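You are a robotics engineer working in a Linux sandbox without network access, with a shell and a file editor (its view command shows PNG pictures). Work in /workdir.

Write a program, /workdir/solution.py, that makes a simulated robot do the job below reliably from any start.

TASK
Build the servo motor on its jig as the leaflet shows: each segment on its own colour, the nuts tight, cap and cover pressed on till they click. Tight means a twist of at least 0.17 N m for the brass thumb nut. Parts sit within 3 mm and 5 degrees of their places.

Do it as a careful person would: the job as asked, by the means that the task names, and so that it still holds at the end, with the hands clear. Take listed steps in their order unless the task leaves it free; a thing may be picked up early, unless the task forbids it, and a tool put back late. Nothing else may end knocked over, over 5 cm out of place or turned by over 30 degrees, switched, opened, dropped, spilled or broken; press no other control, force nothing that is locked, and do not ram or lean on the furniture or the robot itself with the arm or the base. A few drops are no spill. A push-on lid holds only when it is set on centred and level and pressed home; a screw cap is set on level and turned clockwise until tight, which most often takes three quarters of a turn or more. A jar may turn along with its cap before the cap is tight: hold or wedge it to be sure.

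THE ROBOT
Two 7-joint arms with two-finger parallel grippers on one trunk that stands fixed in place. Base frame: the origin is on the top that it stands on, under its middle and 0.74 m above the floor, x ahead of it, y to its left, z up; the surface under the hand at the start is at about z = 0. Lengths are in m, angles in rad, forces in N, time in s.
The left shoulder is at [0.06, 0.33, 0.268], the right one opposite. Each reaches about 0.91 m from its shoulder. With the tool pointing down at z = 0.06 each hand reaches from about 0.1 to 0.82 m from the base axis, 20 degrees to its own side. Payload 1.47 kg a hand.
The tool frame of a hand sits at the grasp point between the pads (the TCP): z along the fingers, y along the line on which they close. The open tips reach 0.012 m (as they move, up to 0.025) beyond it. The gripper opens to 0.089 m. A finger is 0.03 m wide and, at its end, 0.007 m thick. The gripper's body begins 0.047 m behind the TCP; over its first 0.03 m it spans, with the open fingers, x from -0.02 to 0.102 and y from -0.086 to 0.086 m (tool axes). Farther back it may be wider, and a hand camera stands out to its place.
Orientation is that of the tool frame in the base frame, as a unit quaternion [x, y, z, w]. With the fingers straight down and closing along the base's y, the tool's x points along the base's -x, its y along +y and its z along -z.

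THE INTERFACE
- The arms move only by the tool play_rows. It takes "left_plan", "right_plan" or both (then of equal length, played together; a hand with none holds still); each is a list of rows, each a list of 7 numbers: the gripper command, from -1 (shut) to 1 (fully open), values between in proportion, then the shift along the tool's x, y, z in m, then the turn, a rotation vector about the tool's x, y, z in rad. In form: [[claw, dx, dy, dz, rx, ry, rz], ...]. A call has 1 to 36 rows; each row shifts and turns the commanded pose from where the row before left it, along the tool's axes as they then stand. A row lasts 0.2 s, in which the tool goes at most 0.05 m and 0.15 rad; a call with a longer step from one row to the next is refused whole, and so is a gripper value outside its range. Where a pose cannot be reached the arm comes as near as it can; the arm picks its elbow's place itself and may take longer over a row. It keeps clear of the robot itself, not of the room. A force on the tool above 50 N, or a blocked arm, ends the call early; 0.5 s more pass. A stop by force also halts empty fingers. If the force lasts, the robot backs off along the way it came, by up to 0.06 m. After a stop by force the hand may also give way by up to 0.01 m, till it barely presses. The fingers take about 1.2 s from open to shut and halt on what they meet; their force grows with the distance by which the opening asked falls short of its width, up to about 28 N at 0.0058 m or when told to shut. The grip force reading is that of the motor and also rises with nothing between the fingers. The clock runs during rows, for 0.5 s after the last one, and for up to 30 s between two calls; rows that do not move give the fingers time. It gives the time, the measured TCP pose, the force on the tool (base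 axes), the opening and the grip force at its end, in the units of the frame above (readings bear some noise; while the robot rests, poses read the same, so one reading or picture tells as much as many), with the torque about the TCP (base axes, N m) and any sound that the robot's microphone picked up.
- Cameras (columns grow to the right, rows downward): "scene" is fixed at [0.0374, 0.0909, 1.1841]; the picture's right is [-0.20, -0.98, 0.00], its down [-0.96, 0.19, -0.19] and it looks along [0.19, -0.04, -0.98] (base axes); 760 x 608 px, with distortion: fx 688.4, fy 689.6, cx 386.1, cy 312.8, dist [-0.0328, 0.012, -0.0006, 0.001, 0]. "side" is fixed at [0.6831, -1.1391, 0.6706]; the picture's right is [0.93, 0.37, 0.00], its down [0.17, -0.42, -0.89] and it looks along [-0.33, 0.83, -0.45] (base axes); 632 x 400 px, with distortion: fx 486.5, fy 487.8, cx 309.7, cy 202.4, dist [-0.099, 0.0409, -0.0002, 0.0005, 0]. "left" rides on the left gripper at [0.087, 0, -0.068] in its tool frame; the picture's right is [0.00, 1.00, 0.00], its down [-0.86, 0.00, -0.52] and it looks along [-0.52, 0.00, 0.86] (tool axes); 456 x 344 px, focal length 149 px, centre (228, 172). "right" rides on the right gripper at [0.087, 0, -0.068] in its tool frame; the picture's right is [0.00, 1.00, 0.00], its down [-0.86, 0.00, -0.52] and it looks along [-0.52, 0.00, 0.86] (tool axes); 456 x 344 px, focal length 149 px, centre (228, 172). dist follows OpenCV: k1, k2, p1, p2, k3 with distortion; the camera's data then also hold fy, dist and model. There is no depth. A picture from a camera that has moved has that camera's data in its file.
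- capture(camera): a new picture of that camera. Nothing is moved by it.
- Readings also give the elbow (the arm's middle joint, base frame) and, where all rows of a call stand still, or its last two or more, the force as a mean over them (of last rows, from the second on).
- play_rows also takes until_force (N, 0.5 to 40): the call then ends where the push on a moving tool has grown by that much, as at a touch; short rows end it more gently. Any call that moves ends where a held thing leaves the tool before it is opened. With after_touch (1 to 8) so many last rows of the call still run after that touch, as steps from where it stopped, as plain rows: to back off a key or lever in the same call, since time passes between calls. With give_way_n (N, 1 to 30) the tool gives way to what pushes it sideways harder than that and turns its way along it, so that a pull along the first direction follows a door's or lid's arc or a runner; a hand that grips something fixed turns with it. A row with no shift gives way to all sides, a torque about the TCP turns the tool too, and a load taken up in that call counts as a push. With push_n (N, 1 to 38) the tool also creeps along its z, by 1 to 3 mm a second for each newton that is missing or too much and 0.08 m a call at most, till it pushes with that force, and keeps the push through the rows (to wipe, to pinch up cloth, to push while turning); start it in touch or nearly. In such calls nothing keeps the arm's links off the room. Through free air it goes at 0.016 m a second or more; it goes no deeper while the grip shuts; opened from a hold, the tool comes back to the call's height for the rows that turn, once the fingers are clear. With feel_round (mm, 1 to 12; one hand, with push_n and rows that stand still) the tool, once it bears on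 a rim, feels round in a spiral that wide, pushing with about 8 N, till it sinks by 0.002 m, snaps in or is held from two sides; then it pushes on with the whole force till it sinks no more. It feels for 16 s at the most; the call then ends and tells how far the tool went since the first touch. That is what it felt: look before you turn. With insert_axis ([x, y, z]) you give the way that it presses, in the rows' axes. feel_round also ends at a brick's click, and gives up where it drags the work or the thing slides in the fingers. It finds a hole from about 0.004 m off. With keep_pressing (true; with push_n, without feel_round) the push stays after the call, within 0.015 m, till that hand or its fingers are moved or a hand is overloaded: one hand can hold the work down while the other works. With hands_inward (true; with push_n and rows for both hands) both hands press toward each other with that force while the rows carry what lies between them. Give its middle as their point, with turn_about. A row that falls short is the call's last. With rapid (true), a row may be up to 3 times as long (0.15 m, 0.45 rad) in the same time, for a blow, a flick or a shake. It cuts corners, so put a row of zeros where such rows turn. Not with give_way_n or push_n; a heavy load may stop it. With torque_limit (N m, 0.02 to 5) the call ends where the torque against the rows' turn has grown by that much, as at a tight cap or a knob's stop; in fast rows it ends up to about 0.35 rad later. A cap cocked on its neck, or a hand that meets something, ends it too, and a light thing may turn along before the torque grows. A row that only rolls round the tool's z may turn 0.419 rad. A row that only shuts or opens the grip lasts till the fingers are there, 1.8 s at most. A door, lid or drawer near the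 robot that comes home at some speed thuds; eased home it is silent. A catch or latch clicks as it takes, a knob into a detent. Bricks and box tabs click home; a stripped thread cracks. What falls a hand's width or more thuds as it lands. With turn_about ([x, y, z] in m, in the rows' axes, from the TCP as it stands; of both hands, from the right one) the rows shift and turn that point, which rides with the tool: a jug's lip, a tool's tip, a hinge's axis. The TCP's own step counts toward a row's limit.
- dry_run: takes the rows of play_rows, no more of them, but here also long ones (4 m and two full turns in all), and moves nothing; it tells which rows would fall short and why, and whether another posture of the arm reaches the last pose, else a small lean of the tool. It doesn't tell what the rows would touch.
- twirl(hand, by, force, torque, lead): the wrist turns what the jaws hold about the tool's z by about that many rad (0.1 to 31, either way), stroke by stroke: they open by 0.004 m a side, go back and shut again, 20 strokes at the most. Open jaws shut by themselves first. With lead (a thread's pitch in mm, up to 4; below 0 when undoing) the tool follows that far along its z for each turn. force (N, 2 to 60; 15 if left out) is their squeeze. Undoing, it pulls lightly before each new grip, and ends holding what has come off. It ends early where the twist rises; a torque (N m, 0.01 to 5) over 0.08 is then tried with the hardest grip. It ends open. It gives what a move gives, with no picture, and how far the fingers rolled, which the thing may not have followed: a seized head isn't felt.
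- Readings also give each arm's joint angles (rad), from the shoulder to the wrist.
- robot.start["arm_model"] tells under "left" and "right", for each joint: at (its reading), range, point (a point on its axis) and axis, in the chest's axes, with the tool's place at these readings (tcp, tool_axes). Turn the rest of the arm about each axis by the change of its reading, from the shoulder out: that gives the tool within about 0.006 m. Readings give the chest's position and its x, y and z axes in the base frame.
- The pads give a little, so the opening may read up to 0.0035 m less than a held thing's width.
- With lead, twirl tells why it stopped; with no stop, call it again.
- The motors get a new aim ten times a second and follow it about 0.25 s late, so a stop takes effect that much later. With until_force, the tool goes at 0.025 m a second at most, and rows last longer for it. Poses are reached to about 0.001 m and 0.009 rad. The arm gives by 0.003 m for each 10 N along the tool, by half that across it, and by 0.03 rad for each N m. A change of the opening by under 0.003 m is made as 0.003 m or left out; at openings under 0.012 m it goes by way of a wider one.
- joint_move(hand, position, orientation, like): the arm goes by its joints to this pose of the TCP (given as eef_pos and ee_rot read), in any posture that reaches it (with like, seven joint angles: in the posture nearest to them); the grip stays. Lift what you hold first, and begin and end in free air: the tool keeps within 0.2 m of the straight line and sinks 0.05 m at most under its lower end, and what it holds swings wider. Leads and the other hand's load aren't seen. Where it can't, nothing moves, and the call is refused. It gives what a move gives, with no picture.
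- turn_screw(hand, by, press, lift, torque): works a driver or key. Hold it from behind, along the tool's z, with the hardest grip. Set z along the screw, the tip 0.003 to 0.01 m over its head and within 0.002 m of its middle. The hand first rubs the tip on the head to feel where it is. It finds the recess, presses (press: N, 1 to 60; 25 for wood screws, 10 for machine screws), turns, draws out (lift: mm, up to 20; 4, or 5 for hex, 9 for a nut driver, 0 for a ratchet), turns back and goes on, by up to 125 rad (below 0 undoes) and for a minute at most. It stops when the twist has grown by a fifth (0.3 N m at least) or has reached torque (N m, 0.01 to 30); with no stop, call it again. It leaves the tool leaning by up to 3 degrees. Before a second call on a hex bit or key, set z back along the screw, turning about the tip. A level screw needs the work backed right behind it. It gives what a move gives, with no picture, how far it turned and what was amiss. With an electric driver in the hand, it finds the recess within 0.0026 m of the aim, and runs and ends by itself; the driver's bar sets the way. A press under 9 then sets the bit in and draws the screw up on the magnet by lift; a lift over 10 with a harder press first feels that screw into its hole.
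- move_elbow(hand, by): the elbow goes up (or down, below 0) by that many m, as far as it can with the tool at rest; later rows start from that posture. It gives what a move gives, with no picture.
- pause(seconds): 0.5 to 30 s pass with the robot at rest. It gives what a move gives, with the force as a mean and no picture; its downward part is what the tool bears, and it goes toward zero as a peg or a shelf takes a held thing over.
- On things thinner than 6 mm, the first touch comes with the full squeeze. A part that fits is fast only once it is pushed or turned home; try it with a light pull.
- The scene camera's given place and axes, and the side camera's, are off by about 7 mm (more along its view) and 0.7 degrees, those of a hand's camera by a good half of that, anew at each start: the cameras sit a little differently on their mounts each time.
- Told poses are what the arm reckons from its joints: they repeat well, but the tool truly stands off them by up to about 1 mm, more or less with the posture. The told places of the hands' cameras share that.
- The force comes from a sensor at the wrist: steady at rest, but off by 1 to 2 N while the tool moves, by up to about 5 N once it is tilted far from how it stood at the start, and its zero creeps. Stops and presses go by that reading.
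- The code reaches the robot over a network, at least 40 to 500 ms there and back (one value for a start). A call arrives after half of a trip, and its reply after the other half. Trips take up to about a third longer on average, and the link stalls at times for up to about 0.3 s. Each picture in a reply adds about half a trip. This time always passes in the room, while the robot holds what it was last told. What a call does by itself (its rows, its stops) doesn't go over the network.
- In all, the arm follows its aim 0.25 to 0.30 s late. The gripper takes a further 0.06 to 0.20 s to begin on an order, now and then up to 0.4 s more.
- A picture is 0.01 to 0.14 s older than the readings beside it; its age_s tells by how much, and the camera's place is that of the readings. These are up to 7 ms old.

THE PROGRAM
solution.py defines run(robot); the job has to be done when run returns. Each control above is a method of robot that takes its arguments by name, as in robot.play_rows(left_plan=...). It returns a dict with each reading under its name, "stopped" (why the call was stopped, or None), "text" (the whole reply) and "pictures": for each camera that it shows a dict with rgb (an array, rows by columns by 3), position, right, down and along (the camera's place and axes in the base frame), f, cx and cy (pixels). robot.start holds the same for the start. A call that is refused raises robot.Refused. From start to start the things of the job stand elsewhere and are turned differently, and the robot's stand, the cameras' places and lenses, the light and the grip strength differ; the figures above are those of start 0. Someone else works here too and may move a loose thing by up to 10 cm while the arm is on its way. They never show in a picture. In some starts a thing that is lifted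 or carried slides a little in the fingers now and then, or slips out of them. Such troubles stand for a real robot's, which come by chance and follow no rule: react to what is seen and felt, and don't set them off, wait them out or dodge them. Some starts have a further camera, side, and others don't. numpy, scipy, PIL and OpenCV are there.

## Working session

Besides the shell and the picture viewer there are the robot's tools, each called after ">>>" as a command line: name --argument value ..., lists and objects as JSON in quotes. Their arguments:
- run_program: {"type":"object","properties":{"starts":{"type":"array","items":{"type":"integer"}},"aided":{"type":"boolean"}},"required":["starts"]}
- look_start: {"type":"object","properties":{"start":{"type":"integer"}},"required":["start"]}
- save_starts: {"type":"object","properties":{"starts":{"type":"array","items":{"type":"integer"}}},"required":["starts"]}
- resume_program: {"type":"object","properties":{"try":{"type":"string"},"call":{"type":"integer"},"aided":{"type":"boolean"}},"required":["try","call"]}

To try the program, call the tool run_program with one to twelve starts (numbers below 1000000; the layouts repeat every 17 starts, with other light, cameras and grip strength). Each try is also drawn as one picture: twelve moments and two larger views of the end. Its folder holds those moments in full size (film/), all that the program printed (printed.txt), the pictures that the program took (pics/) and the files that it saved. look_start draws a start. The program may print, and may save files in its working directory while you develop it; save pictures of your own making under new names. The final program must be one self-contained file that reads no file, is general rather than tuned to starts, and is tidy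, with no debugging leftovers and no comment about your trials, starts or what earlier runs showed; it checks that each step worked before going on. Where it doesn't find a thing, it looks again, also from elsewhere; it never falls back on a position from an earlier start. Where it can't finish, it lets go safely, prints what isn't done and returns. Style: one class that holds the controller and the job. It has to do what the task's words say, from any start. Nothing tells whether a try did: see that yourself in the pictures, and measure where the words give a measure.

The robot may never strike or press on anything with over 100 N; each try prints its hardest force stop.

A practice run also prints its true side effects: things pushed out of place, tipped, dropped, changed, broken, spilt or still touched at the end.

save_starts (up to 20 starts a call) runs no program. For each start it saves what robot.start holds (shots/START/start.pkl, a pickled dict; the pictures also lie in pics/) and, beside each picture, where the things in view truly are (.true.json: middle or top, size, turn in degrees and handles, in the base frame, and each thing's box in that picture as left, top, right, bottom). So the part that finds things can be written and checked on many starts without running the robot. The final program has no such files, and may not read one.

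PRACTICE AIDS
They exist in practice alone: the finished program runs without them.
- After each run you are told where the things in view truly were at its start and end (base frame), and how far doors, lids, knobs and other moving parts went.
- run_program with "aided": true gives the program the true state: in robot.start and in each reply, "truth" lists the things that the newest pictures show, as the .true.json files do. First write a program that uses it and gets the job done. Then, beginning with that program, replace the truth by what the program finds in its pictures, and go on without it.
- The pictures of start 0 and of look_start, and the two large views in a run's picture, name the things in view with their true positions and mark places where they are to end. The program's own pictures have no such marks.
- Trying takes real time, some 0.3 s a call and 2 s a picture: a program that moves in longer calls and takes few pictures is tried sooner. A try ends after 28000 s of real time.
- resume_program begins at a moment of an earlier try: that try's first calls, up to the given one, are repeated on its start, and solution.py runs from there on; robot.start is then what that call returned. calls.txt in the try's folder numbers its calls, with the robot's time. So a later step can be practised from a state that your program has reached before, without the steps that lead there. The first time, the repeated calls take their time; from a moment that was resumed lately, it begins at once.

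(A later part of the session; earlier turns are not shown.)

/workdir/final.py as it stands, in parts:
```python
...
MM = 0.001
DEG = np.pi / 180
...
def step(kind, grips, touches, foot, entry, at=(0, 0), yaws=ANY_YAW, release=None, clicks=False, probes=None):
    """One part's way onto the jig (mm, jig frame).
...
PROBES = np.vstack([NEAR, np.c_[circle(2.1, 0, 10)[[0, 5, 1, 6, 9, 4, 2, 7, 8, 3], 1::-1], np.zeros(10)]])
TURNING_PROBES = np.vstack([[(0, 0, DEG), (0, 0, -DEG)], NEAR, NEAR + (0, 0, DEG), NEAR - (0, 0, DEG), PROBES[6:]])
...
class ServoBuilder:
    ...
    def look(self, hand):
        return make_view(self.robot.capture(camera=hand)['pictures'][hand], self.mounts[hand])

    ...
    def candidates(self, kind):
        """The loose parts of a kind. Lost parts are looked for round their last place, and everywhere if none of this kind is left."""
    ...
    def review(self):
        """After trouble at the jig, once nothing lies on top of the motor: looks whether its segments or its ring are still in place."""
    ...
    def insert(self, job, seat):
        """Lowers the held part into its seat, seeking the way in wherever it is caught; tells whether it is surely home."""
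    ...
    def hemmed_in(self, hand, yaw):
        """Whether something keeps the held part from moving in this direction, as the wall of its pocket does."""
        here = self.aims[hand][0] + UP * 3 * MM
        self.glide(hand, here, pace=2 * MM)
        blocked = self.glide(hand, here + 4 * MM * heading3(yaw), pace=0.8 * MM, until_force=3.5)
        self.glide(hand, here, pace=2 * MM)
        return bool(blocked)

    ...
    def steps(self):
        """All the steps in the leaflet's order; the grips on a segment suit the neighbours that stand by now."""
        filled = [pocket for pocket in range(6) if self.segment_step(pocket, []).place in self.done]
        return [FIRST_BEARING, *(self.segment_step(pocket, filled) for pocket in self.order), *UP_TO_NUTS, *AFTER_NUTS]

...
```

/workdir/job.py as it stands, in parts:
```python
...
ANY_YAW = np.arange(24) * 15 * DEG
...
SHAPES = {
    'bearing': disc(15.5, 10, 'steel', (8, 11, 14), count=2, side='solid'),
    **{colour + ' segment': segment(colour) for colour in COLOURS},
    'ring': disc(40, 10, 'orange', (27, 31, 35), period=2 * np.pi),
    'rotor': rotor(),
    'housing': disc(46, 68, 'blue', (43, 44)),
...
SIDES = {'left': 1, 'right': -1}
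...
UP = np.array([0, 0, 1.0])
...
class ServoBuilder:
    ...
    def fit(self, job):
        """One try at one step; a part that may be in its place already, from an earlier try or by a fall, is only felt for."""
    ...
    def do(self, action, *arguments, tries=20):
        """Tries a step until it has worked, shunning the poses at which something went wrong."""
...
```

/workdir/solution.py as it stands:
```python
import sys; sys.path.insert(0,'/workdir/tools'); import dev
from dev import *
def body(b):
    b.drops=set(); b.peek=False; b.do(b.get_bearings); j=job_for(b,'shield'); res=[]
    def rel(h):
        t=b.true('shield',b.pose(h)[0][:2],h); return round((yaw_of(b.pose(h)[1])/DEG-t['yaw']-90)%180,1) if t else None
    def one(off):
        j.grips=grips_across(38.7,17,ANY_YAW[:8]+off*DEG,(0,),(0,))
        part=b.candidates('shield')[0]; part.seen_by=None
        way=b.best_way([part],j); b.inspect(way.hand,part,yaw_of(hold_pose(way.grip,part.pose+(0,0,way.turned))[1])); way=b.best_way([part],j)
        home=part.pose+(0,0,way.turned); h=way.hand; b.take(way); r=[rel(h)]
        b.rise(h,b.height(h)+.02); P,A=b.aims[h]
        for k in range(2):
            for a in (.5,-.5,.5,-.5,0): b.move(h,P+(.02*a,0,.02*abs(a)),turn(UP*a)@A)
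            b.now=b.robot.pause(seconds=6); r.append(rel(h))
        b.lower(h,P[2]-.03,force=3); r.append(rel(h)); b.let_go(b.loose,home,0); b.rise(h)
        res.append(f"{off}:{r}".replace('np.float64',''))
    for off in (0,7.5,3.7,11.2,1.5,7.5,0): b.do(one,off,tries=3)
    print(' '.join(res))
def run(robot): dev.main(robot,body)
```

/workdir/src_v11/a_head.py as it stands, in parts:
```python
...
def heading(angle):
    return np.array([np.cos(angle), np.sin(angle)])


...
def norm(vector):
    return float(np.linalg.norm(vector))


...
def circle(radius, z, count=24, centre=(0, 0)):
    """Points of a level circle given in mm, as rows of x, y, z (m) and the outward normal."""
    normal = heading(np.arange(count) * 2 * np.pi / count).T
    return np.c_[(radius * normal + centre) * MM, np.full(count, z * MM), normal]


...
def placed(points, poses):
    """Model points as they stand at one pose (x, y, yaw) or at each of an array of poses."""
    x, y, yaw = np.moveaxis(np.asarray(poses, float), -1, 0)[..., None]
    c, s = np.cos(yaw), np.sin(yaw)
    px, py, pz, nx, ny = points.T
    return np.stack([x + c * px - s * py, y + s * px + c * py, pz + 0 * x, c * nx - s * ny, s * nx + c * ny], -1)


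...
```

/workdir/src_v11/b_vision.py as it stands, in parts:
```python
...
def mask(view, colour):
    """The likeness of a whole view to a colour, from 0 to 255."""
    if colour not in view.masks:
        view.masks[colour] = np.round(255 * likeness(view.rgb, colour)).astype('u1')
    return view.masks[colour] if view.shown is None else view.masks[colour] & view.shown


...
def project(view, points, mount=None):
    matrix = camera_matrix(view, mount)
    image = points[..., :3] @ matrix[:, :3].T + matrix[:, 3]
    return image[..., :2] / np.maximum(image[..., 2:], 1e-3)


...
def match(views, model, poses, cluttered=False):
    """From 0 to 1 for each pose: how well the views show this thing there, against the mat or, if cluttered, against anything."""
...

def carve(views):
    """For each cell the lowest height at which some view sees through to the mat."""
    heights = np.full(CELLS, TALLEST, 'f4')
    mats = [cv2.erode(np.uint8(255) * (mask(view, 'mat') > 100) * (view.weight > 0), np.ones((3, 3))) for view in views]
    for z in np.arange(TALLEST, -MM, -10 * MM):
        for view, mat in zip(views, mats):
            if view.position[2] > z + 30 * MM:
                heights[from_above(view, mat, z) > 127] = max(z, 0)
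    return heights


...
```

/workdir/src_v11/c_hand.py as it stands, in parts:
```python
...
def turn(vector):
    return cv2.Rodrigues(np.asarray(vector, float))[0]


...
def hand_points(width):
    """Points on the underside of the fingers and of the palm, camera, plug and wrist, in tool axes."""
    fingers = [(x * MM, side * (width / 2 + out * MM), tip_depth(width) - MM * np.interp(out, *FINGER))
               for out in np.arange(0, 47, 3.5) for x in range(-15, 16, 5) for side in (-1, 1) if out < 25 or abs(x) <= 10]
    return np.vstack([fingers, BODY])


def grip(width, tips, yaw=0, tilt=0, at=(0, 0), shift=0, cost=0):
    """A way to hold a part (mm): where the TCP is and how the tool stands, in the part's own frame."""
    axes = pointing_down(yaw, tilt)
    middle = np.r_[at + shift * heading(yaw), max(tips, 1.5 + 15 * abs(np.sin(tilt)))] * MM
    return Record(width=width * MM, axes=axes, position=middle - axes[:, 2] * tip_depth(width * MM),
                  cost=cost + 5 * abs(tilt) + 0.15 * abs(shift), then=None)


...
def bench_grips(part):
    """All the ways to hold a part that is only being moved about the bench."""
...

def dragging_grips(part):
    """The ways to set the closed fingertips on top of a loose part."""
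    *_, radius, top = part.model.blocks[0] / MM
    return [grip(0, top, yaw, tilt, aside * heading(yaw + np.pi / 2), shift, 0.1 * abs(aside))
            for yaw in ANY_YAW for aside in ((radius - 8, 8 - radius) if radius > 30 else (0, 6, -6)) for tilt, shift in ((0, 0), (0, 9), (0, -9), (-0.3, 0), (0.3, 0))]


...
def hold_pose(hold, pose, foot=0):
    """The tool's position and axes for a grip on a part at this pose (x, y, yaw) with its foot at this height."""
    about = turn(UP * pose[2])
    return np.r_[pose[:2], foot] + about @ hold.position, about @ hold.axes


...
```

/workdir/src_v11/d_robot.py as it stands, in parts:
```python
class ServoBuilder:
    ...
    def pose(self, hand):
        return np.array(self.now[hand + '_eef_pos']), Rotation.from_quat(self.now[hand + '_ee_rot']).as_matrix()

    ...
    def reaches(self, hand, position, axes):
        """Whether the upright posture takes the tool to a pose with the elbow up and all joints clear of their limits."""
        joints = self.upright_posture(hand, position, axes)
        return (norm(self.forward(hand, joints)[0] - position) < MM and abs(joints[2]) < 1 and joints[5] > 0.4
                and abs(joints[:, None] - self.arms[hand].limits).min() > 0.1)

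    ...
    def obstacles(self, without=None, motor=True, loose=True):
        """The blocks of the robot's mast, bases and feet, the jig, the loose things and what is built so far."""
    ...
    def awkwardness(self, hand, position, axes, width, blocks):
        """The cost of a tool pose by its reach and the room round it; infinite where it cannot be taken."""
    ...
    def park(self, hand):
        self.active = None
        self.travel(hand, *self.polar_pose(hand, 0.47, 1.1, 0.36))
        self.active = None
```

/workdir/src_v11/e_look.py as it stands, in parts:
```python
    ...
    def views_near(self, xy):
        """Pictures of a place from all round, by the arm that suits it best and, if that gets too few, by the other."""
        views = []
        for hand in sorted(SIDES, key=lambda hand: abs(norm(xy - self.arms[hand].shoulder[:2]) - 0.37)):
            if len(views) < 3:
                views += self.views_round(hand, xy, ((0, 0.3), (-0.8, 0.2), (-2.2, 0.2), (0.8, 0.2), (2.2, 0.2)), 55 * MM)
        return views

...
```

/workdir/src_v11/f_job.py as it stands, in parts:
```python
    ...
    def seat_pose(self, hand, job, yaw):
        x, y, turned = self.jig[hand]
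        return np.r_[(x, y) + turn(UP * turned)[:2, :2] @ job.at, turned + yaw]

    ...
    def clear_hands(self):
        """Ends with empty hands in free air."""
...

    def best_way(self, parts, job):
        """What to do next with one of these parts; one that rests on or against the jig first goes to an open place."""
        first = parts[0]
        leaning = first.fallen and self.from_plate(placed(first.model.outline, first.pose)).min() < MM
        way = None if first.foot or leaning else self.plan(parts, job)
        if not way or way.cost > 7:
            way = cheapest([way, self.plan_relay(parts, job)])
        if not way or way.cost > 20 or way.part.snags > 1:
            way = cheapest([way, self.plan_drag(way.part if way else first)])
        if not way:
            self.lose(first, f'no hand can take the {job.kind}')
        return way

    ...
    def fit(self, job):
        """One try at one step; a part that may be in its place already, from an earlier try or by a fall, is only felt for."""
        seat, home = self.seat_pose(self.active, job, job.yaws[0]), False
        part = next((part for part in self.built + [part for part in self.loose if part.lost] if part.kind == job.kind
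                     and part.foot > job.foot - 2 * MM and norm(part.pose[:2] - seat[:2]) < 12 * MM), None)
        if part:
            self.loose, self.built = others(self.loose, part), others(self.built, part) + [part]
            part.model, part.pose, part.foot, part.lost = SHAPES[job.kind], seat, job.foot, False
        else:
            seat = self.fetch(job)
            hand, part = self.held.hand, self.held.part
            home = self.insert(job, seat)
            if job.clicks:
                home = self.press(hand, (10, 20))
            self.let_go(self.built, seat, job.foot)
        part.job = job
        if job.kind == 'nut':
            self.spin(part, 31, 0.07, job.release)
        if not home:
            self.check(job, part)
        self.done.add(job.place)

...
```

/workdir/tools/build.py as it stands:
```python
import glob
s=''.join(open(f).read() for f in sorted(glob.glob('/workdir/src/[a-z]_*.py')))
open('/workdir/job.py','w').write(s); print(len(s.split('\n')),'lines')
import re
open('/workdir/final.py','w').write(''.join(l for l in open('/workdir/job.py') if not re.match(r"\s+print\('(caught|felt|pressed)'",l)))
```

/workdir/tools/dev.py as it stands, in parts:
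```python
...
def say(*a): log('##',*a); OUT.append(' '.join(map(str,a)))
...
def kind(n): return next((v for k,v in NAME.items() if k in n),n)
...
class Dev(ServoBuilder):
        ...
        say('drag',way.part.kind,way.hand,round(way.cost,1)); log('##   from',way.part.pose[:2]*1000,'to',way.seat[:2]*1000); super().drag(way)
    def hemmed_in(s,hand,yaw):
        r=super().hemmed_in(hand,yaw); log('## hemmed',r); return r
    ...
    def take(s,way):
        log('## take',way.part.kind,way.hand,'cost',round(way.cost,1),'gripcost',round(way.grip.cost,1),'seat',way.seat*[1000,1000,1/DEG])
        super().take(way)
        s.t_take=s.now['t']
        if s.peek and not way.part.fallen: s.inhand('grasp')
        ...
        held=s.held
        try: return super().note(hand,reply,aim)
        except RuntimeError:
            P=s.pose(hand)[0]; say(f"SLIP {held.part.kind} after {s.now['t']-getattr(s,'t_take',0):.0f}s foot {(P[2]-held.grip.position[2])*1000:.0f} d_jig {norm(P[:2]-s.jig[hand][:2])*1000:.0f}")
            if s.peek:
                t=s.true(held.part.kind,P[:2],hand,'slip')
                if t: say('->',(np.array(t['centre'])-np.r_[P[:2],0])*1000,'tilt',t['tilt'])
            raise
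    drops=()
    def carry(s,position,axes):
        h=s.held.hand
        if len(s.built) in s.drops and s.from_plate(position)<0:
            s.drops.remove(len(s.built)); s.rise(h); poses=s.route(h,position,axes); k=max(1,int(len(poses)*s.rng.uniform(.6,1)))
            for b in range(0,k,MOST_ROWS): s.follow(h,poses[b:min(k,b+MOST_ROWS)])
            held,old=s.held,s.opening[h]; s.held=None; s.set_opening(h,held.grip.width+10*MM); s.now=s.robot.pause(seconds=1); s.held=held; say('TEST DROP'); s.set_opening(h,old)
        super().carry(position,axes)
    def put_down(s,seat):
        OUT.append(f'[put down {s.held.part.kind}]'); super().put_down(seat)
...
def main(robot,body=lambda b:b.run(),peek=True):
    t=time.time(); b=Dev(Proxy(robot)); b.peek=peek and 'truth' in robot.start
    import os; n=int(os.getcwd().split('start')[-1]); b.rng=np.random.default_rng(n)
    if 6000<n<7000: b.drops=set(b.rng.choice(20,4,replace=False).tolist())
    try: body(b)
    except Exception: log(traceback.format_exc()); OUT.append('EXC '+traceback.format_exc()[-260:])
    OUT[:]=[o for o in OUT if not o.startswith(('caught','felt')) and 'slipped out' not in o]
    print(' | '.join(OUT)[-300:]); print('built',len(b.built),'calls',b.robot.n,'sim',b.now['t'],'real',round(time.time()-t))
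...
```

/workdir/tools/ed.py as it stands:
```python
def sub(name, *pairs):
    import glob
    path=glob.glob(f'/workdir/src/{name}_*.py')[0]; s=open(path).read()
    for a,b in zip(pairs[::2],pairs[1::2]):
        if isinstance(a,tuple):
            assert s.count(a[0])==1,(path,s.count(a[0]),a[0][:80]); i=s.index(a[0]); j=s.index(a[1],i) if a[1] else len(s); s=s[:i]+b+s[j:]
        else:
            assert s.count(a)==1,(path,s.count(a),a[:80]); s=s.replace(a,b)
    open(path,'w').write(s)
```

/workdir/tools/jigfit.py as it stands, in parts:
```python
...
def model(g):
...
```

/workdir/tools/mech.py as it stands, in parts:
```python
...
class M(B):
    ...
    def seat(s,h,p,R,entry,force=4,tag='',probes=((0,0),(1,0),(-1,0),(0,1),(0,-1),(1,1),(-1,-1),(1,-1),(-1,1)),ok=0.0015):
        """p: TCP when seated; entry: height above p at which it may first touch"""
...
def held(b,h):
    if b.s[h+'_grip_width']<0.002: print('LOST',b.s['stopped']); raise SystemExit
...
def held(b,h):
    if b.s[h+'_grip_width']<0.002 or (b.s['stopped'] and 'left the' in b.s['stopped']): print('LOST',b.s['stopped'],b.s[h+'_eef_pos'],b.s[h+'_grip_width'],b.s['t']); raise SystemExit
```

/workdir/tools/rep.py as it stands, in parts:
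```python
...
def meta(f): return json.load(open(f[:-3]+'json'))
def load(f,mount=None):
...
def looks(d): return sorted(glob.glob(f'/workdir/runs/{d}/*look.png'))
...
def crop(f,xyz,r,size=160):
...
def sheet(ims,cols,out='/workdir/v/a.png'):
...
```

```bash
cd /workdir; python3 - <<'E'
import sys; sys.path.insert(0,'/workdir/tools')
from ed import sub
sub('c', "FIRST_BEARING = step(", "ON_ROD_TIPS = 114.5 * MM\nWIDE_TURNS = np.vstack([np.outer([2, -2, 4, -4, 6, -6, 8, -8], (0, 0, DEG)), TURNING_PROBES])\nFIRST_BEARING = step(")
sub('f', """                level, centre, tries = foot, seat, 0
                if job.kind.endswith('segment') and job.probes is PROBES and self.hemmed_in(hand, seat[2]):
                    return False
            if foot > job.entry + 3 * MM or tries == (2 if job.probes is None else len(job.probes)):
                break
            if job.probes is None:
""", """                level, centre, tries = foot, seat, 0
                probes = WIDE_TURNS if job.kind == 'shield' and abs(foot - ON_ROD_TIPS) < 1.5 * MM else job.probes
                if job.kind.endswith('segment') and probes is PROBES and self.hemmed_in(hand, seat[2]):
                    return False
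            if foot > job.entry + 3 * MM or tries == (2 if probes is None else len(probes)):
                break
            if probes is None:
""", "@ job.probes[tries]", "@ probes[tries]",
'''        """The best way for this step, planned anew after a close look at the part; fallen parts come first."""
        parts = self.candidates(job.kind)
        self.review()
''', '''        """The best way for this step, planned anew after a close look at the part; what lies on the jig comes first, then fallen parts."""
        parts = self.candidates(job.kind)
        self.review()
        parts = [part for part in self.loose if part.foot and not part.lost][:1] or parts
        job = next((other for other in [job] + self.steps() if other.kind == parts[0].kind and other.place not in self.done), job)
''')
E
python3 tools/build.py; cp final.py solution.py
python3 - <<'E'
import sys; sys.path.insert(0,'/workdir/tools')
from rep import *
rows=[]
for d in sorted(glob.glob('/workdir/runs/0[456]*')):
    seen={}
    for f in sorted(glob.glob(d+'/*look.json')):
        j=json.load(open(f))
        for t in j.get('truth',[]):
            if not isinstance(t,dict): continue
            for k in ('housing','bus ring','shield'):
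                if k in t['name'] and min(abs(t['tilt']-a) for a in (0,90,180))>5 and not j.get('kind'):
                    seen.setdefault((k,round(t['tilt']/4),*(np.array(t['centre'])*100).round()),[]).append((int(f.split('/')[-1][:4]),t))
    for k,v in list(seen.items())[:3]: print(d[14:],k[0],[n for n,_ in v][:6],len(v),np.array(v[0][1]['centre'])*1000,v[0][1]['tilt'])
E
```

```text
1702 lines
042_start1006 housing [764, 767, 769, 772, 776, 779] 9 [475. -40.  42.] 11
042_start1006 shield [764, 767, 769, 772, 776, 779] 9 [336. -26.  21.] 12
042_start5 bus ring [390, 393, 395, 401, 403, 405] 114 [389. -73.  29.] 40
042_start5 housing [390, 393, 395, 401, 403, 405] 114 [ 345. -154.   81.] 14
055_start6016 bus ring [992, 995, 997, 999, 1001, 1008] 25 [350. -97.  82.] 6
056_start6027 bus ring [377, 399] 2 [ 368. -189.   50.] 64
056_start6027 bus ring [475, 551, 627, 703, 779, 855] 6 [ 372. -186.   48.] 58
056_start6027 bus ring [931, 1007, 1083, 1159, 1235, 1311] 13 [ 373. -185.   48.] 57
063_start6042 bus ring [465, 468, 470, 472, 474, 477] 11 [ 354. -110.    9.] 6
063_start6044 bus ring [705, 708, 710, 712, 714, 717] 12 [384.  20.  12.] 11
063_start6048 housing [608, 611, 614, 617, 619, 625] 53 [ 327. -189.  108.] 33
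063_start6048 housing [687, 772, 782, 785, 787, 789] 29 [ 327. -190.  107.] 35
063_start6048 housing [860] 1 [ 327. -195.  105.] 40
```

```bash
cd /workdir; python3 - <<'E'
import sys; sys.path.insert(0,'/workdir/tools')
from rep import *
ims=[]
for d,a,b,c in (('063_start6048',608,619,(.327,-.189,.1)),('063_start6037',457,474,(.32,-.14,.1)),('056_start6027',355,380,(.368,-.189,.05))):
    fs=[f for f in looks(d) if a<=int(f.split('/')[-1][:4])<=b][:5]; print(d,[f.split('/')[-1][:4] for f in fs],[round(meta(f)['position'][2],2) for f in fs])
    r=[crop(f,c,.09,250) for f in fs]; ims+=r+[0*r[0]]*(5-len(r))
sheet(ims,5)
E
```

```text
063_start6048 ['0608', '0611', '0614', '0617', '0619'] [0.37, 0.27, 0.29, 0.27, 0.27]
063_start6037 ['0459', '0462', '0465', '0468', '0471'] [0.37, 0.27, 0.29, 0.27, 0.29]
056_start6027 ['0377'] [0.26]
```

View /workdir/v/a.png

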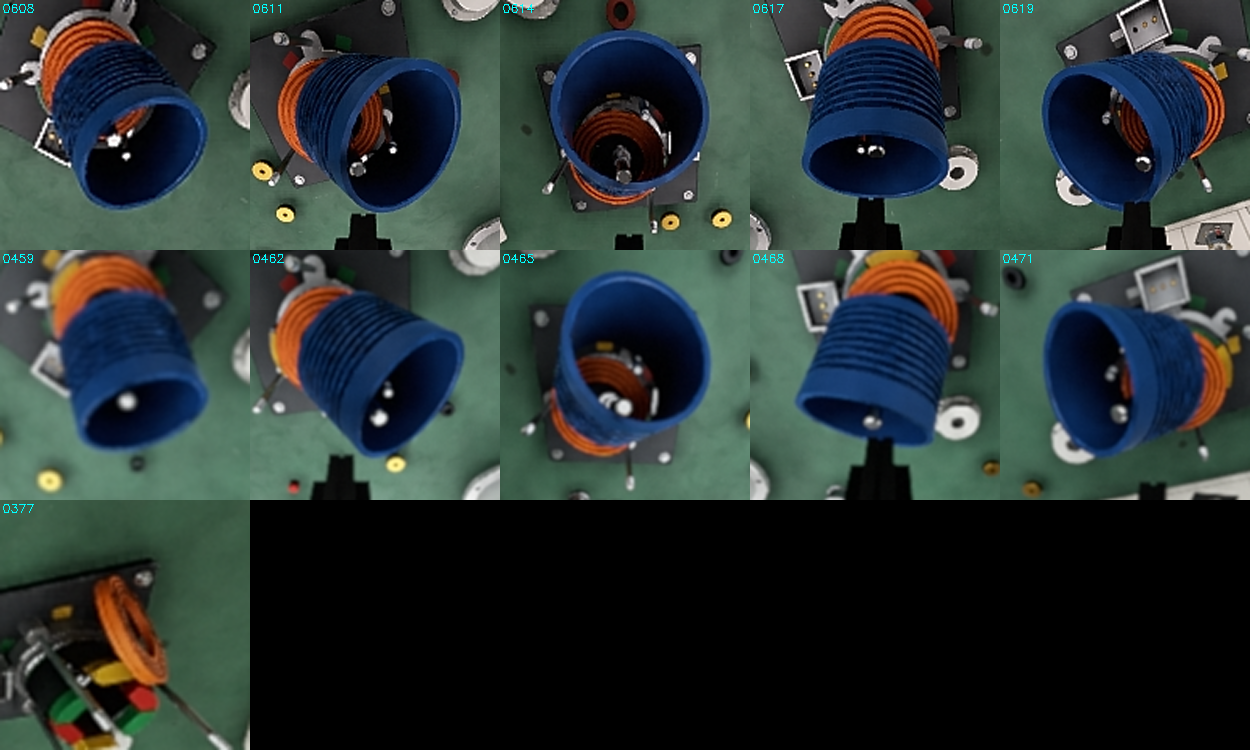

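```bash
cd /workdir; python3 - <<'E'
import sys; sys.path.insert(0,'/workdir/tools')
from ed import sub
sub('b', "def carve(views):", '''def fit_lean(views, model, xy):
    """The middle and the axes of a large round part that may lean any way, and the share of its outline that agrees with them."""
    ways, outlines = heading(ANY_YAW), []
    rims = np.vstack([model.rims[:, :3] * (1, 1, share) for share in (0, 1)]) - (0, 0, model.top / 2)
    space = placed(np.vstack([circle(70, 0), circle(70, 130)]), np.r_[xy, 0])
    for view in views:
        near = cv2.fillConvexPoly(np.zeros(view.weight.shape, 'u1'), cv2.convexHull(project(view, space).round().astype('i4')), 1)
        coloured = cv2.morphologyEx(np.uint8(mask(view, model.marks[0][0]) > 127), cv2.MORPH_OPEN, np.ones((2, 2)), anchor=(0, 0))
        blobs = cv2.connectedComponents(cv2.dilate(coloured, np.ones((5, 5))))[1] * coloured
        sizes = np.bincount(blobs[near * coloured > 0], minlength=1)
        if sizes.max() > 100:
            outlines.append((view, (np.argwhere(blobs == sizes.argmax())[:, ::-1] @ ways).max(0)))
    if len(outlines) < 3:
        return np.r_[xy, 0], np.eye(3), 0

    def misfit(numbers):
        points = numbers[:3] + rims @ turn(np.r_[numbers[3:], 0]).T
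        return np.concatenate([(project(view, points) @ ways).max(0) - outline for view, outline in outlines])

    fits = [least_squares(misfit, np.r_[xy, 0.06, 0.7 * heading(yaw)], loss='soft_l1', x_scale='jac', max_nfev=30) for yaw in ANY_YAW[::4]]
    best = least_squares(misfit, min(fits, key=lambda fit: fit.cost).x, loss='cauchy', x_scale='jac', max_nfev=30)
    axes = turn(np.r_[best.x[3:], 0])
    return best.x[:3], axes * (1, *[np.sign(axes[2, 2])] * 2), float((abs(best.fun) < 2).mean())


def carve(views):''')
s=open('src/b_vision.py').read()
s=s.replace("cv2.morphologyEx(np.uint8(mask(view, model.marks[0][0]) > 127), cv2.MORPH_OPEN, np.ones((2, 2)), anchor=(0, 0))","cv2.medianBlur(np.uint8(mask(view, model.marks[0][0]) > 127), 3)")
open('src/b_vision.py','w').write(s)
E
python3 tools/build.py; cat > tools/ln.py <<'E'
import sys; sys.path.insert(0,'/workdir/tools')
from rep import *
n=0
for d in sys.argv[2:]:
    L=open(f'/workdir/runs/{d}/log.txt',errors='ignore').read().split('\n'); fs={int(f.split('/')[-1][:4]):f for f in looks(d)}; caps=[]; shown=0
    for l in L:
        m=re.match(r'(\d+) capture',l)
        if m and int(m[1]) in fs: caps.append(fs[int(m[1])])
        m=re.match(r"## stock (\d+) \[\('(ring|housing)'",l)
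        if m and shown<int(sys.argv[1]):
            use=caps[-5:]; ts=[t for f in use+[g for g in fs.values() if g>use[-1]][:1] for t in meta(f)['truth'] if isinstance(t,dict) and ('bus ring' if m[2]=='ring' else 'housing') in t['name']]
            xy=np.mean([meta(f)['position'][:2] for f in use],0); t0=time.time()
            c,A,ag=fit_lean([load(f) for f in use],SHAPES[m[2]],xy); shown+=1
            print(d[-4:],m[2],use[0].split('/')[-1][:4],c*1000,'tilt %.0f ag %.2f'%(np.arccos(A[2,2])/DEG,ag),'| true',ts and (np.array(ts[0]['centre'])*1000,ts[0]['tilt']),'%.1fs'%(time.time()-t0))
E
python3 tools/ln.py 5 063_start6048 063_start6037 056_start6027 | sed 's/array//' | head -15;  python3 tools/ln.py 1 055_start6016 063_start6042 063_start6044 063_start6035 051_start2040 | sed 's/array//'
```

```text
1727 lines
6048 housing 0608 [ 326.6 -189.1  108.4] tilt 31 ag 1.00 | true (([ 327., -189.,  108.]), 33) 0.3s
6048 housing 0669 [ 326.1 -189.5  107.6] tilt 32 ag 1.00 | true (([ 327., -189.,  108.]), 33) 0.3s
6048 housing 0694 [ 327.8 -187.7  109.2] tilt 31 ag 0.98 | true (([ 328., -187.,  109.]), 31) 0.3s
6048 housing 0750 [ 327.5 -188.2  108. ] tilt 31 ag 1.00 | true (([ 328., -187.,  109.]), 31) 0.3s
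6048 housing 0782 [ 331.7 -193.1  107.1] tilt 34 ag 0.98 | true (([ 332., -193.,  107.]), 35) 0.3s
6037 housing 0459 [ 321.3 -141.9  102.5] tilt 37 ag 0.98 | true [] 0.3s
6037 housing 0494 [ 320.2 -140.5  103.8] tilt 38 ag 0.98 | true [] 0.3s
6037 housing 0546 [ 320.2 -141.1  102. ] tilt 37 ag 0.99 | true [] 0.3s
6037 housing 0577 [ 295.4 -138.9   91. ] tilt 55 ag 0.88 | true [] 0.3s
6037 housing 0632 [ 295.3 -139.5   89.6] tilt 53 ag 0.97 | true [] 0.3s
6016 ring 0325 [401.5  59.4   6.7] tilt 7 ag 1.00 | true (([401.,  60.,   5.]), 0) 0.3s
6042 ring 0465 [ 353.8 -109.4   12.7] tilt 9 ag 1.00 | true (([ 354., -110.,    9.]), 6) 0.3s
6044 ring 0705 [ 347.1 -197.7    0. ] tilt 0 ag 0.00 | true (([384.,  20.,  12.]), 11) 0.2s
2040 ring 0375 [338.7 143.1   8.8] tilt 1 ag 0.96 | true (([338., 145.,   5.]), 0) 0.3s
```

```bash
cd /workdir; python3 - <<'E'
import sys; sys.path.insert(0,'/workdir/tools')
from ed import sub
sub('c', "def dragging_grips(part):", '''def leaning_grips(part, about):
    """Grips on a round part that leans with these axes about its middle; each also tells what it is once the part is upright."""
    grips = []
    for hold, yaw in itertools.product(bench_grips(part), ANY_YAW):
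        frame, deeper = about @ turn(UP * yaw), hold.position + hold.axes[:, 2] * 4 * MM
        grips.append(Record(width=hold.width, axes=frame @ hold.axes, position=frame @ (deeper - UP * part.model.top / 2),
                            cost=hold.cost + 20 * (1 + frame[2] @ hold.axes[:, 2]), then=Record(width=hold.width, axes=hold.axes, position=deeper)))
    return grips


def dragging_grips(part):''')
sub('f', "    def best_way(self, parts, job):", '''    def unhook(self, part):
        """Looks whether a large round part has come to lean or hang on something; if so, lifts it off and sets it down in the open."""
        middle, about, agreement = fit_lean(self.views_near(part.pose[:2]), SHAPES[part.kind], part.pose[:2])
        if agreement < 0.6 or not np.cos(75 * DEG) < about[2, 2] < np.cos(13 * DEG):
            return
        part.model, part.pose, part.foot, part.lost, part.fallen = SHAPES[part.kind], np.r_[middle[:2], 0], middle[2], False, True
        blocks, ways = self.obstacles(without=part), []
        for hand, hold in itertools.product(SIDES, leaning_grips(part, about)):
            position, axes = hold_pose(hold, part.pose, part.foot)
            if (position + hand_points(hold.width) @ axes.T)[:, 2].min() > 2 * MM:
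                cost = hold.cost + self.awkwardness(hand, position, axes, hold.width + 10 * MM, blocks)
                ways.append(Record(cost=cost, hand=hand, part=part, grip=hold, turned=0))
        for way in sorted(ways, key=lambda way: way.cost)[:20]:
            if way.cost < 40 and self.reaches(way.hand, *hold_pose(way.grip, part.pose, part.foot)):
                self.take(way)
                self.held.grip = way.grip.then
                return self.clear_hands()
        part.lost = True

    def best_way(self, parts, job):''',
'''        seat, home = self.seat_pose(self.active, job, job.yaws[0]), False
''','''        for part in self.loose:
            if part.kind == job.kind in ('ring', 'housing') and (part.lost or part.foot or part.snags) and part.snags < 6:
                self.unhook(part)
        seat, home = self.seat_pose(self.active, job, job.yaws[0]), False
''')
s=open('tools/dev.py').read()
s=s.replace('''    def hemmed_in(s,hand,yaw):''','''    def unhook(s,part):
        old=job.fit_lean
        def f(*a):
            r=old(*a); say('lean',part.kind,r[0]*1000,round(np.arccos(r[1][2,2])/DEG),round(r[2],2)); return r
        job.fit_lean=f
        try: super().unhook(part)
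        finally: job.fit_lean=old
    def hemmed_in(s,hand,yaw):''').replace("'seat',way.seat*[1000,1000,1/DEG])","'seat',getattr(way,'seat',np.zeros(3))*[1000,1000,1/DEG])")
s=s.replace("k=max(1,int(len(poses)*s.rng.uniform(.6,1)))","k=max(1,int(len(poses)*s.rng.uniform(.6,1)))\n            if s.near: want=s.rng.uniform(.02,.09); k=next((i+1 for i,p in enumerate(poses) if norm((p[0]-p[1]@s.held.grip.axes.T@s.held.grip.position)[:2]-s.jig[h][:2])<want),len(poses))")
s=s.replace("    drops=()\n","    drops=(); near=False\n")
open('tools/dev.py','w').write(s)
E
python3 tools/build.py; cat > tools/hook.py <<'E'
import sys; sys.path.insert(0,'/workdir/tools'); import dev
from dev import *
def body(b):
    b.near=True; b.drops=[7,7,7,9,9,9]; b.do(b.get_bearings); b.do(b.order_segments)
    for c in range(1,11): b.do(b.advance,c,tries=12)
    b.park(b.active)
def run(robot): dev.main(robot,body)
E
cp tools/hook.py solution.py
```

```text
1759 lines
```

>>> run_program --starts '[8993,8995,8997,8999,9001,9003]' --aided true

```text
start 8993: the program ran to its end; ended at 2116 s after 1219 calls; force stops 0; side effects: sm housing is still touched; picture: runs/065_start8993/film.png
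truly, at the start (base frame, m): motor bearing middle [0.169, 0.106, 0.005], turned 122.0 degrees; motor bearing middle [0.465, 0.078, 0.005], turned -80.0 degrees; yellow stator segment middle [0.329, 0.353, 0.026], turned 98.0 degrees; green stator segment middle [0.44, -0.007, 0.026], turned -22.0 degrees; red stator segment middle [0.354, 0.257, 0.026], turned 170.0 degrees; yellow stator segment middle [0.247, 0.526, 0.026], turned -173.0 degrees; green stator segment middle [0.209, 0.354, 0.026], turned 116.0 degrees; red stator segment middle [0.291, 0.172, 0.026], turned -33.0 degrees; orange bus ring middle [0.452, 0.333, 0.005], turned 64.0 degrees; blue stator housing middle [0.151, -0.071, 0.034], turned -170.0 degrees; servo rotor middle [0.079, -0.17, 0.07], turned -94.0 degrees; front shield middle [0.426, -0.364, 0.014], turned 91.0 degrees; brown lip seal middle [0.292, -0.245, 0.005], turned -33.0 degrees; black shaft spacer middle [0.548, -0.343, 0.005], turned 97.0 degrees; toothed pulley middle [0.143, -0.433, 0.011], turned 170.0 degrees; brass thumb nut middle [0.248, -0.102, 0.007], turned -54.0 degrees
truly, at the end (base frame, m): motor bearing middle [0.465, 0.078, 0.005], turned -80.0 degrees; yellow stator segment middle [0.339, -0.033, 0.054], turned -88.0 degrees; green stator segment middle [0.367, -0.017, 0.054], turned -30.0 degrees; red stator segment middle [0.375, 0.021, 0.054], turned 30.0 degrees; yellow stator segment middle [0.339, 0.041, 0.054], turned 90.0 degrees; green stator segment middle [0.31, 0.018, 0.054], turned 150.0 degrees; orange bus ring middle [0.325, -0.005, 0.084], turned -48.0 degrees; blue stator housing middle [0.289, -0.045, 0.087], turned 167.0 degrees; servo rotor middle [0.315, -0.02, 0.09], turned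 -105.0 degrees; front shield middle [0.426, -0.364, 0.014], turned 91.0 degrees; brown lip seal middle [0.292, -0.245, 0.005], turned -33.0 degrees; black shaft spacer middle [0.548, -0.343, 0.005], turned 97.0 degrees; toothed pulley middle [0.143, -0.433, 0.011], turned 170.0 degrees; brass thumb nut middle [0.248, -0.102, 0.007], turned -54.0 degrees; brass thumb nut middle [0.308, -0.157, 0.007], turned 43.0 degrees; brass thumb nut middle [0.311, -0.348, 0.007], turned -165.0 degrees
thing on their way to the housing | EXC their way to the {part.kind}')
    ~~~~~~~~~~^^^^^^^^^^^^^^^^^^^^^^^^^^^^^^^^^^^^^^^^^^^^^^^^^^^^^^^^^^^^^^^^^^^^
  File "/workdir/job.py", line 1310, in doubt
    raise RuntimeError(trouble)
RuntimeError: the fingers met something on their way to the housing

built 9 calls 1219 sim 2116.3 real 1509

start 8995: the program ran to its end; ended at 2265 s after 1349 calls; force stops 0; side effects: sm housing on the floor; bin  s23 was pushed out of place; picture: runs/065_start8995/film.png
truly, at the start (base frame, m): motor bearing middle [0.484, 0.38, 0.005], turned -80.0 degrees; motor bearing middle [0.327, 0.025, 0.005], turned 163.0 degrees; yellow stator segment middle [0.315, 0.113, 0.026], turned -75.0 degrees; green stator segment middle [0.434, 0.155, 0.026], turned 58.0 degrees; red stator segment middle [0.456, 0.043, 0.026], turned -122.0 degrees; yellow stator segment middle [0.385, 0.006, 0.026], turned 121.0 degrees; green stator segment middle [0.402, 0.329, 0.026], turned -2.0 degrees; red stator segment middle [0.157, 0.081, 0.026], turned 82.0 degrees; orange bus ring middle [0.615, 0.306, 0.005], turned 141.0 degrees; blue stator housing middle [0.397, -0.437, 0.034], turned 170.0 degrees; servo rotor middle [0.295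, -0.313, 0.07], turned -175.0 degrees; front shield middle [0.437, -0.573, 0.014], turned 89.0 degrees; brown lip seal middle [0.305, -0.5, 0.005], turned -7.0 degrees; black shaft spacer middle [0.229, -0.229, 0.005], turned 91.0 degrees; toothed pulley middle [0.221, -0.381, 0.011], turned -20.0 degrees; brass thumb nut middle [0.154, -0.161, 0.007], turned 178.0 degrees
truly, at the end (base frame, m): motor bearing middle [0.34, -0.1, 0.033], turned -95.0 degrees; motor bearing middle [0.327, 0.025, 0.005], turned 163.0 degrees; yellow stator segment middle [0.341, -0.132, 0.054], turned -89.0 degrees; green stator segment middle [0.368, -0.115, 0.054], turned -30.0 degrees; red stator segment middle [0.313, -0.116, 0.054], turned -149.0 degrees; yellow stator segment middle [0.34, -0.068, 0.054], turned 90.0 degrees; green stator segment middle [0.313, -0.085, 0.054], turned 150.0 degrees; red stator segment middle [0.367, -0.085, 0.054], turned 32.0 degrees; orange bus ring middle [0.34, -0.1, 0.08], turned 93.0 degrees; blue stator housing middle [-7.641, 3.708, -0.694], turned -27.0 degrees; servo rotor middle [0.34, -0.1, 0.099], turned -130.0 degrees; front shield middle [0.437, -0.573, 0.014], turned 89.0 degrees; brown lip seal middle [0.305, -0.5, 0.005], turned -7.0 degrees; black shaft spacer middle [0.229, -0.229, 0.005], turned 91.0 degrees; toothed pulley middle [0.221, -0.381, 0.011], turned -20.0 degrees; brass thumb nut middle [0.154, -0.161, 0.007], turned 178.0 degrees
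ng is no longer where it was seen | EXC rt, f'the {part.kind} is no longer where it was seen')
    ~~~~~~~~~^^^^^^^^^^^^^^^^^^^^^^^^^^^^^^^^^^^^^^^^^^^^^^^^^^^^^^^^^
  File "/workdir/job.py", line 1315, in lose
    raise RuntimeError(trouble)
RuntimeError: the housing is no longer where it was seen

built 9 calls 1349 sim 2264.2 real 1559

start 8997: the program ran to its end; ended at 3126 s after 1502 calls; force stops 0; side effects: none; picture: runs/065_start8997/film.png
truly, at the start (base frame, m): motor bearing middle [0.167, -0.233, 0.005], turned -167.0 degrees; motor bearing middle [0.298, -0.307, 0.005], turned -131.0 degrees; yellow stator segment middle [0.232, -0.075, 0.026], turned -77.0 degrees; green stator segment middle [0.367, -0.323, 0.026], turned 170.0 degrees; red stator segment middle [0.346, 0.259, 0.026], turned 37.0 degrees; yellow stator segment middle [0.266, 0.012, 0.026], turned 158.0 degrees; green stator segment middle [0.281, -0.137, 0.026], turned -7.0 degrees; red stator segment middle [0.288, 0.078, 0.026], turned -152.0 degrees; orange bus ring middle [0.114, 0.183, 0.005], turned 29.0 degrees; blue stator housing middle [0.666, -0.354, 0.034], turned -44.0 degrees; servo rotor middle [0.779, -0.413, 0.07], turned 80.0 degrees; front shield middle [0.687, -0.62, 0.014], turned -158.0 degrees; brown lip seal middle [0.594, -0.564, 0.005], turned 151.0 degrees; black shaft spacer middle [0.359, -0.447, 0.005], turned 10.0 degrees; toothed pulley middle [0.427, -0.559, 0.011], turned 103.0 degrees; brass thumb nut middle [0.511, -0.331, 0.007], turned -120.0 degrees
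truly, at the end (base frame, m): motor bearing middle [0.167, -0.233, 0.005], turned -167.0 degrees; motor bearing middle [0.418, -0.219, 0.033], turned -99.0 degrees; yellow stator segment middle [0.439, -0.241, 0.054], turned -47.0 degrees; green stator segment middle [0.448, -0.211, 0.054], turned 15.0 degrees; red stator segment middle [0.425, -0.189, 0.054], turned 75.0 degrees; yellow stator segment middle [0.395, -0.197, 0.054], turned 135.0 degrees; green stator segment middle [0.387, -0.228, 0.054], turned -166.0 degrees; red stator segment middle [0.409, -0.249, 0.054], turned -105.0 degrees; orange bus ring middle [0.418, -0.219, 0.08], turned 97.0 degrees; blue stator housing middle [0.418, -0.219, 0.062], turned 46.0 degrees; servo rotor middle [0.418, -0.219, 0.099], turned -115.0 degrees; front shield middle [0.687, -0.62, 0.014], turned -158.0 degrees; brown lip seal middle [0.594, -0.564, 0.005], turned 151.0 degrees; black shaft spacer middle [0.359, -0.447, 0.005], turned 10.0 degrees; toothed pulley middle [0.427, -0.559, 0.011], turned 103.0 degrees; brass thumb nut middle [0.511, -0.331, 0.007], turned -120.0 degrees
T DROP | SLIP housing after 15s foot 182 d_jig 38 | -> [ -0.5 -13.8 110. ] tilt 157 | lean housing [ 386.5 -207.4  108.5] 21 1.0 | [put down housing] | TEST DROP | SLIP housing after 13s foot 182 d_jig 82 | -> [ 20.1 471.9  46. ] tilt 90 | lean housing [ 376.7 -189.1    0. ] 0 0 | [put down housing]
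built 10 calls 1502 sim 3126.1 real 2122

start 8999: the program ran to its end; ended at 1378 s after 805 calls; force stops 0; side effects: sm housing is still touched; picture: runs/065_start8999/film.png
truly, at the start (base frame, m): motor bearing middle [0.175, 0.358, 0.005], turned 65.0 degrees; motor bearing middle [0.54, 0.484, 0.005], turned -171.0 degrees; yellow stator segment middle [0.34, 0.107, 0.026], turned 165.0 degrees; green stator segment middle [0.427, -0.118, 0.026], turned 59.0 degrees; red stator segment middle [0.229, 0.071, 0.026], turned -9.0 degrees; yellow stator segment middle [0.497, 0.397, 0.026], turned 88.0 degrees; green stator segment middle [0.306, 0.203, 0.026], turned 176.0 degrees; red stator segment middle [0.415, 0.168, 0.026], turned -73.0 degrees; orange bus ring middle [0.572, 0.276, 0.005], turned 96.0 degrees; blue stator housing middle [0.316, -0.242, 0.034], turned 76.0 degrees; servo rotor middle [0.166, -0.152, 0.07], turned -112.0 degrees; front shield middle [0.14, -0.477, 0.014], turned 134.0 degrees; brown lip seal middle [0.458, -0.286, 0.005], turned 68.0 degrees; black shaft spacer middle [0.226, -0.317, 0.005], turned 2.0 degrees; toothed pulley middle [0.396, -0.42, 0.011], turned 67.0 degrees; brass thumb nut middle [0.231, -0.031, 0.007], turned 134.0 degrees
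truly, at the end (base frame, m): motor bearing middle [0.175, 0.358, 0.005], turned 65.0 degrees; motor bearing middle [0.34, -0.05, 0.033], turned 159.0 degrees; yellow stator segment middle [0.339, -0.019, 0.054], turned 88.0 degrees; green stator segment middle [0.367, -0.066, 0.054], turned -29.0 degrees; red stator segment middle [0.312, -0.066, 0.054], turned -151.0 degrees; yellow stator segment middle [0.34, -0.081, 0.054], turned -89.0 degrees; green stator segment middle [0.312, -0.035, 0.054], turned 149.0 degrees; red stator segment middle [0.367, -0.035, 0.054], turned 29.0 degrees; orange bus ring middle [0.338, -0.05, 0.08], turned 15.0 degrees; blue stator housing middle [0.408, -0.044, 0.078], turned 60.0 degrees; servo rotor middle [0.34, -0.05, 0.099], turned -125.0 degrees; front shield middle [0.14, -0.477, 0.014], turned 134.0 degrees; brown lip seal middle [0.458, -0.286, 0.005], turned 68.0 degrees; toothed pulley middle [0.396, -0.42, 0.011], turned 67.0 degrees; brass thumb nut middle [0.231, -0.031, 0.007], turned 134.0 degrees; brass thumb nut middle [0.267, -0.463, 0.007], turned 27.0 degrees
thing on their way to the housing | EXC their way to the {part.kind}')
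    ~~~~~~~~~~^^^^^^^^^^^^^^^^^^^^^^^^^^^^^^^^^^^^^^^^^^^^^^^^^^^^^^^^^^^^^^^^^^^^
  File "/workdir/job.py", line 1310, in doubt
    raise RuntimeError(trouble)
RuntimeError: the fingers met something on their way to the housing

built 9 calls 805 sim 1378.0 real 986

start 9001: the program ran to its end; ended at 1729 s after 977 calls; force stops 1, the hardest at 50 N; side effects: none; picture: runs/065_start9001/film.png
truly, at the start (base frame, m): motor bearing middle [0.219, 0.23, 0.005], turned 40.0 degrees; motor bearing middle [0.361, 0.411, 0.005], turned 145.0 degrees; yellow stator segment middle [0.374, 0.261, 0.026], turned 163.0 degrees; green stator segment middle [0.441, 0.046, 0.026], turned 25.0 degrees; red stator segment middle [0.447, 0.418, 0.026], turned -63.0 degrees; yellow stator segment middle [0.311, 0.313, 0.026], turned 4.0 degrees; green stator segment middle [0.508, 0.536, 0.026], turned -144.0 degrees; red stator segment middle [0.516, 0.318, 0.026], turned -69.0 degrees; orange bus ring middle [0.61, 0.403, 0.005], turned 76.0 degrees; blue stator housing middle [0.496, -0.274, 0.034], turned -108.0 degrees; servo rotor middle [0.295, -0.183, 0.07], turned 100.0 degrees; front shield middle [0.37, -0.482, 0.014], turned -80.0 degrees; brown lip seal middle [0.248, -0.414, 0.005], turned 142.0 degrees; black shaft spacer middle [0.264, -0.047, 0.005], turned 165.0 degrees; toothed pulley middle [0.2, -0.481, 0.011], turned 1.0 degrees; brass thumb nut middle [0.201, -0.315, 0.007], turned 118.0 degrees
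truly, at the end (base frame, m): motor bearing middle [0.219, 0.23, 0.005], turned 40.0 degrees; yellow stator segment middle [0.34, 0.082, 0.054], turned 91.0 degrees; green stator segment middle [0.313, 0.065, 0.054], turned 149.0 degrees; yellow stator segment middle [0.34, 0.019, 0.054], turned -90.0 degrees; green stator segment middle [0.367, 0.035, 0.054], turned -31.0 degrees; orange bus ring middle [0.34, 0.05, 0.08], turned -152.0 degrees; blue stator housing middle [0.34, 0.05, 0.062], turned 148.0 degrees; servo rotor middle [0.34, 0.05, 0.099], turned 116.0 degrees; front shield middle [0.37, -0.482, 0.014], turned -80.0 degrees; brown lip seal middle [0.248, -0.414, 0.005], turned 142.0 degrees; black shaft spacer middle [0.264, -0.047, 0.005], turned 165.0 degrees; toothed pulley middle [0.2, -0.481, 0.011], turned 1.0 degrees; brass thumb nut middle [0.201, -0.315, 0.007], turned 118.0 degrees; brass thumb nut middle [0.517, -0.366, 0.007], turned 83.0 degrees; brass thumb nut middle [0.183, -0.247, 0.007], turned -157.0 degrees; red shaft cap middle [0.232, 0.337, 0.007], turned 49.0 degrees
 d_jig 89 | -> [129.7 -38.7  34. ] tilt 180 | lean housing [334.5 -12.6   0. ] 0 0 | TEST DROP | SLIP housing after 11s foot 182 d_jig 45 | -> [  -2.8 -292.    34. ] tilt 0 | lean housing [397.4 -12.9   0. ] 0 0 | the housing is no longer where it was seen | lean housing [ 357.9 -284.2   33.2] 1 1.0
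built 10 calls 977 sim 1729.0 real 1199

start 9003: the program ran to its end; ended at 2140 s after 1376 calls; force stops 0; side effects: sm housing on the floor; picture: runs/065_start9003/film.png
truly, at the start (base frame, m): motor bearing middle [0.407, 0.021, 0.005], turned -63.0 degrees; motor bearing middle [0.083, -0.063, 0.005], turned -129.0 degrees; yellow stator segment middle [0.306, 0.001, 0.026], turned 96.0 degrees; green stator segment middle [0.191, -0.115, 0.026], turned 174.0 degrees; red stator segment middle [0.2, 0.095, 0.026], turned 165.0 degrees; yellow stator segment middle [0.232, 0.344, 0.026], turned -80.0 degrees; green stator segment middle [0.178, 0.207, 0.026], turned -4.0 degrees; red stator segment middle [0.26, 0.261, 0.026], turned 41.0 degrees; orange bus ring middle [0.294, 0.124, 0.005], turned 145.0 degrees; blue stator housing middle [0.106, -0.542, 0.034], turned -34.0 degrees; servo rotor middle [0.385, -0.13, 0.07], turned -141.0 degrees; front shield middle [0.422, -0.55, 0.014], turned 165.0 degrees; brown lip seal middle [0.139, -0.13, 0.005], turned 32.0 degrees; black shaft spacer middle [0.185, -0.393, 0.005], turned -119.0 degrees; toothed pulley middle [0.386, -0.431, 0.011], turned 89.0 degrees; brass thumb nut middle [0.14, -0.041, 0.007], turned -79.0 degrees
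truly, at the end (base frame, m): motor bearing middle [0.29, -0.15, 0.033], turned -110.0 degrees; motor bearing middle [0.083, -0.063, 0.005], turned -129.0 degrees; yellow stator segment middle [0.291, -0.118, 0.054], turned 90.0 degrees; green stator segment middle [0.317, -0.166, 0.054], turned -30.0 degrees; red stator segment middle [0.318, -0.135, 0.054], turned 31.0 degrees; yellow stator segment middle [0.29, -0.181, 0.054], turned -88.0 degrees; green stator segment middle [0.263, -0.135, 0.054], turned 150.0 degrees; red stator segment middle [0.262, -0.165, 0.054], turned -150.0 degrees; orange bus ring middle [0.292, -0.154, 0.082], turned 44.0 degrees; blue stator housing middle [-0.883, 4.867, -0.694], turned -84.0 degrees; servo rotor middle [0.29, -0.15, 0.099], turned -123.0 degrees; front shield middle [0.422, -0.55, 0.014], turned 165.0 degrees; brown lip seal middle [0.139, -0.13, 0.005], turned 32.0 degrees; black shaft spacer middle [0.115, -0.408, 0.005], turned 24.0 degrees; toothed pulley middle [0.386, -0.431, 0.011], turned 89.0 degrees; brass thumb nut middle [0.14, -0.041, 0.007], turned -79.0 degrees
2 | the housing is not to be seen | EXC f.checked_way(job)
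  File "/workdir/job.py", line 1518, in checked_way
    parts = self.candidates(job.kind)
  File "/workdir/job.py", line 1244, in candidates
    raise RuntimeError(f'the {kind} is not to be seen')
RuntimeError: the housing is not to be seen

built 9 calls 1376 sim 2140.0 real 1523
```

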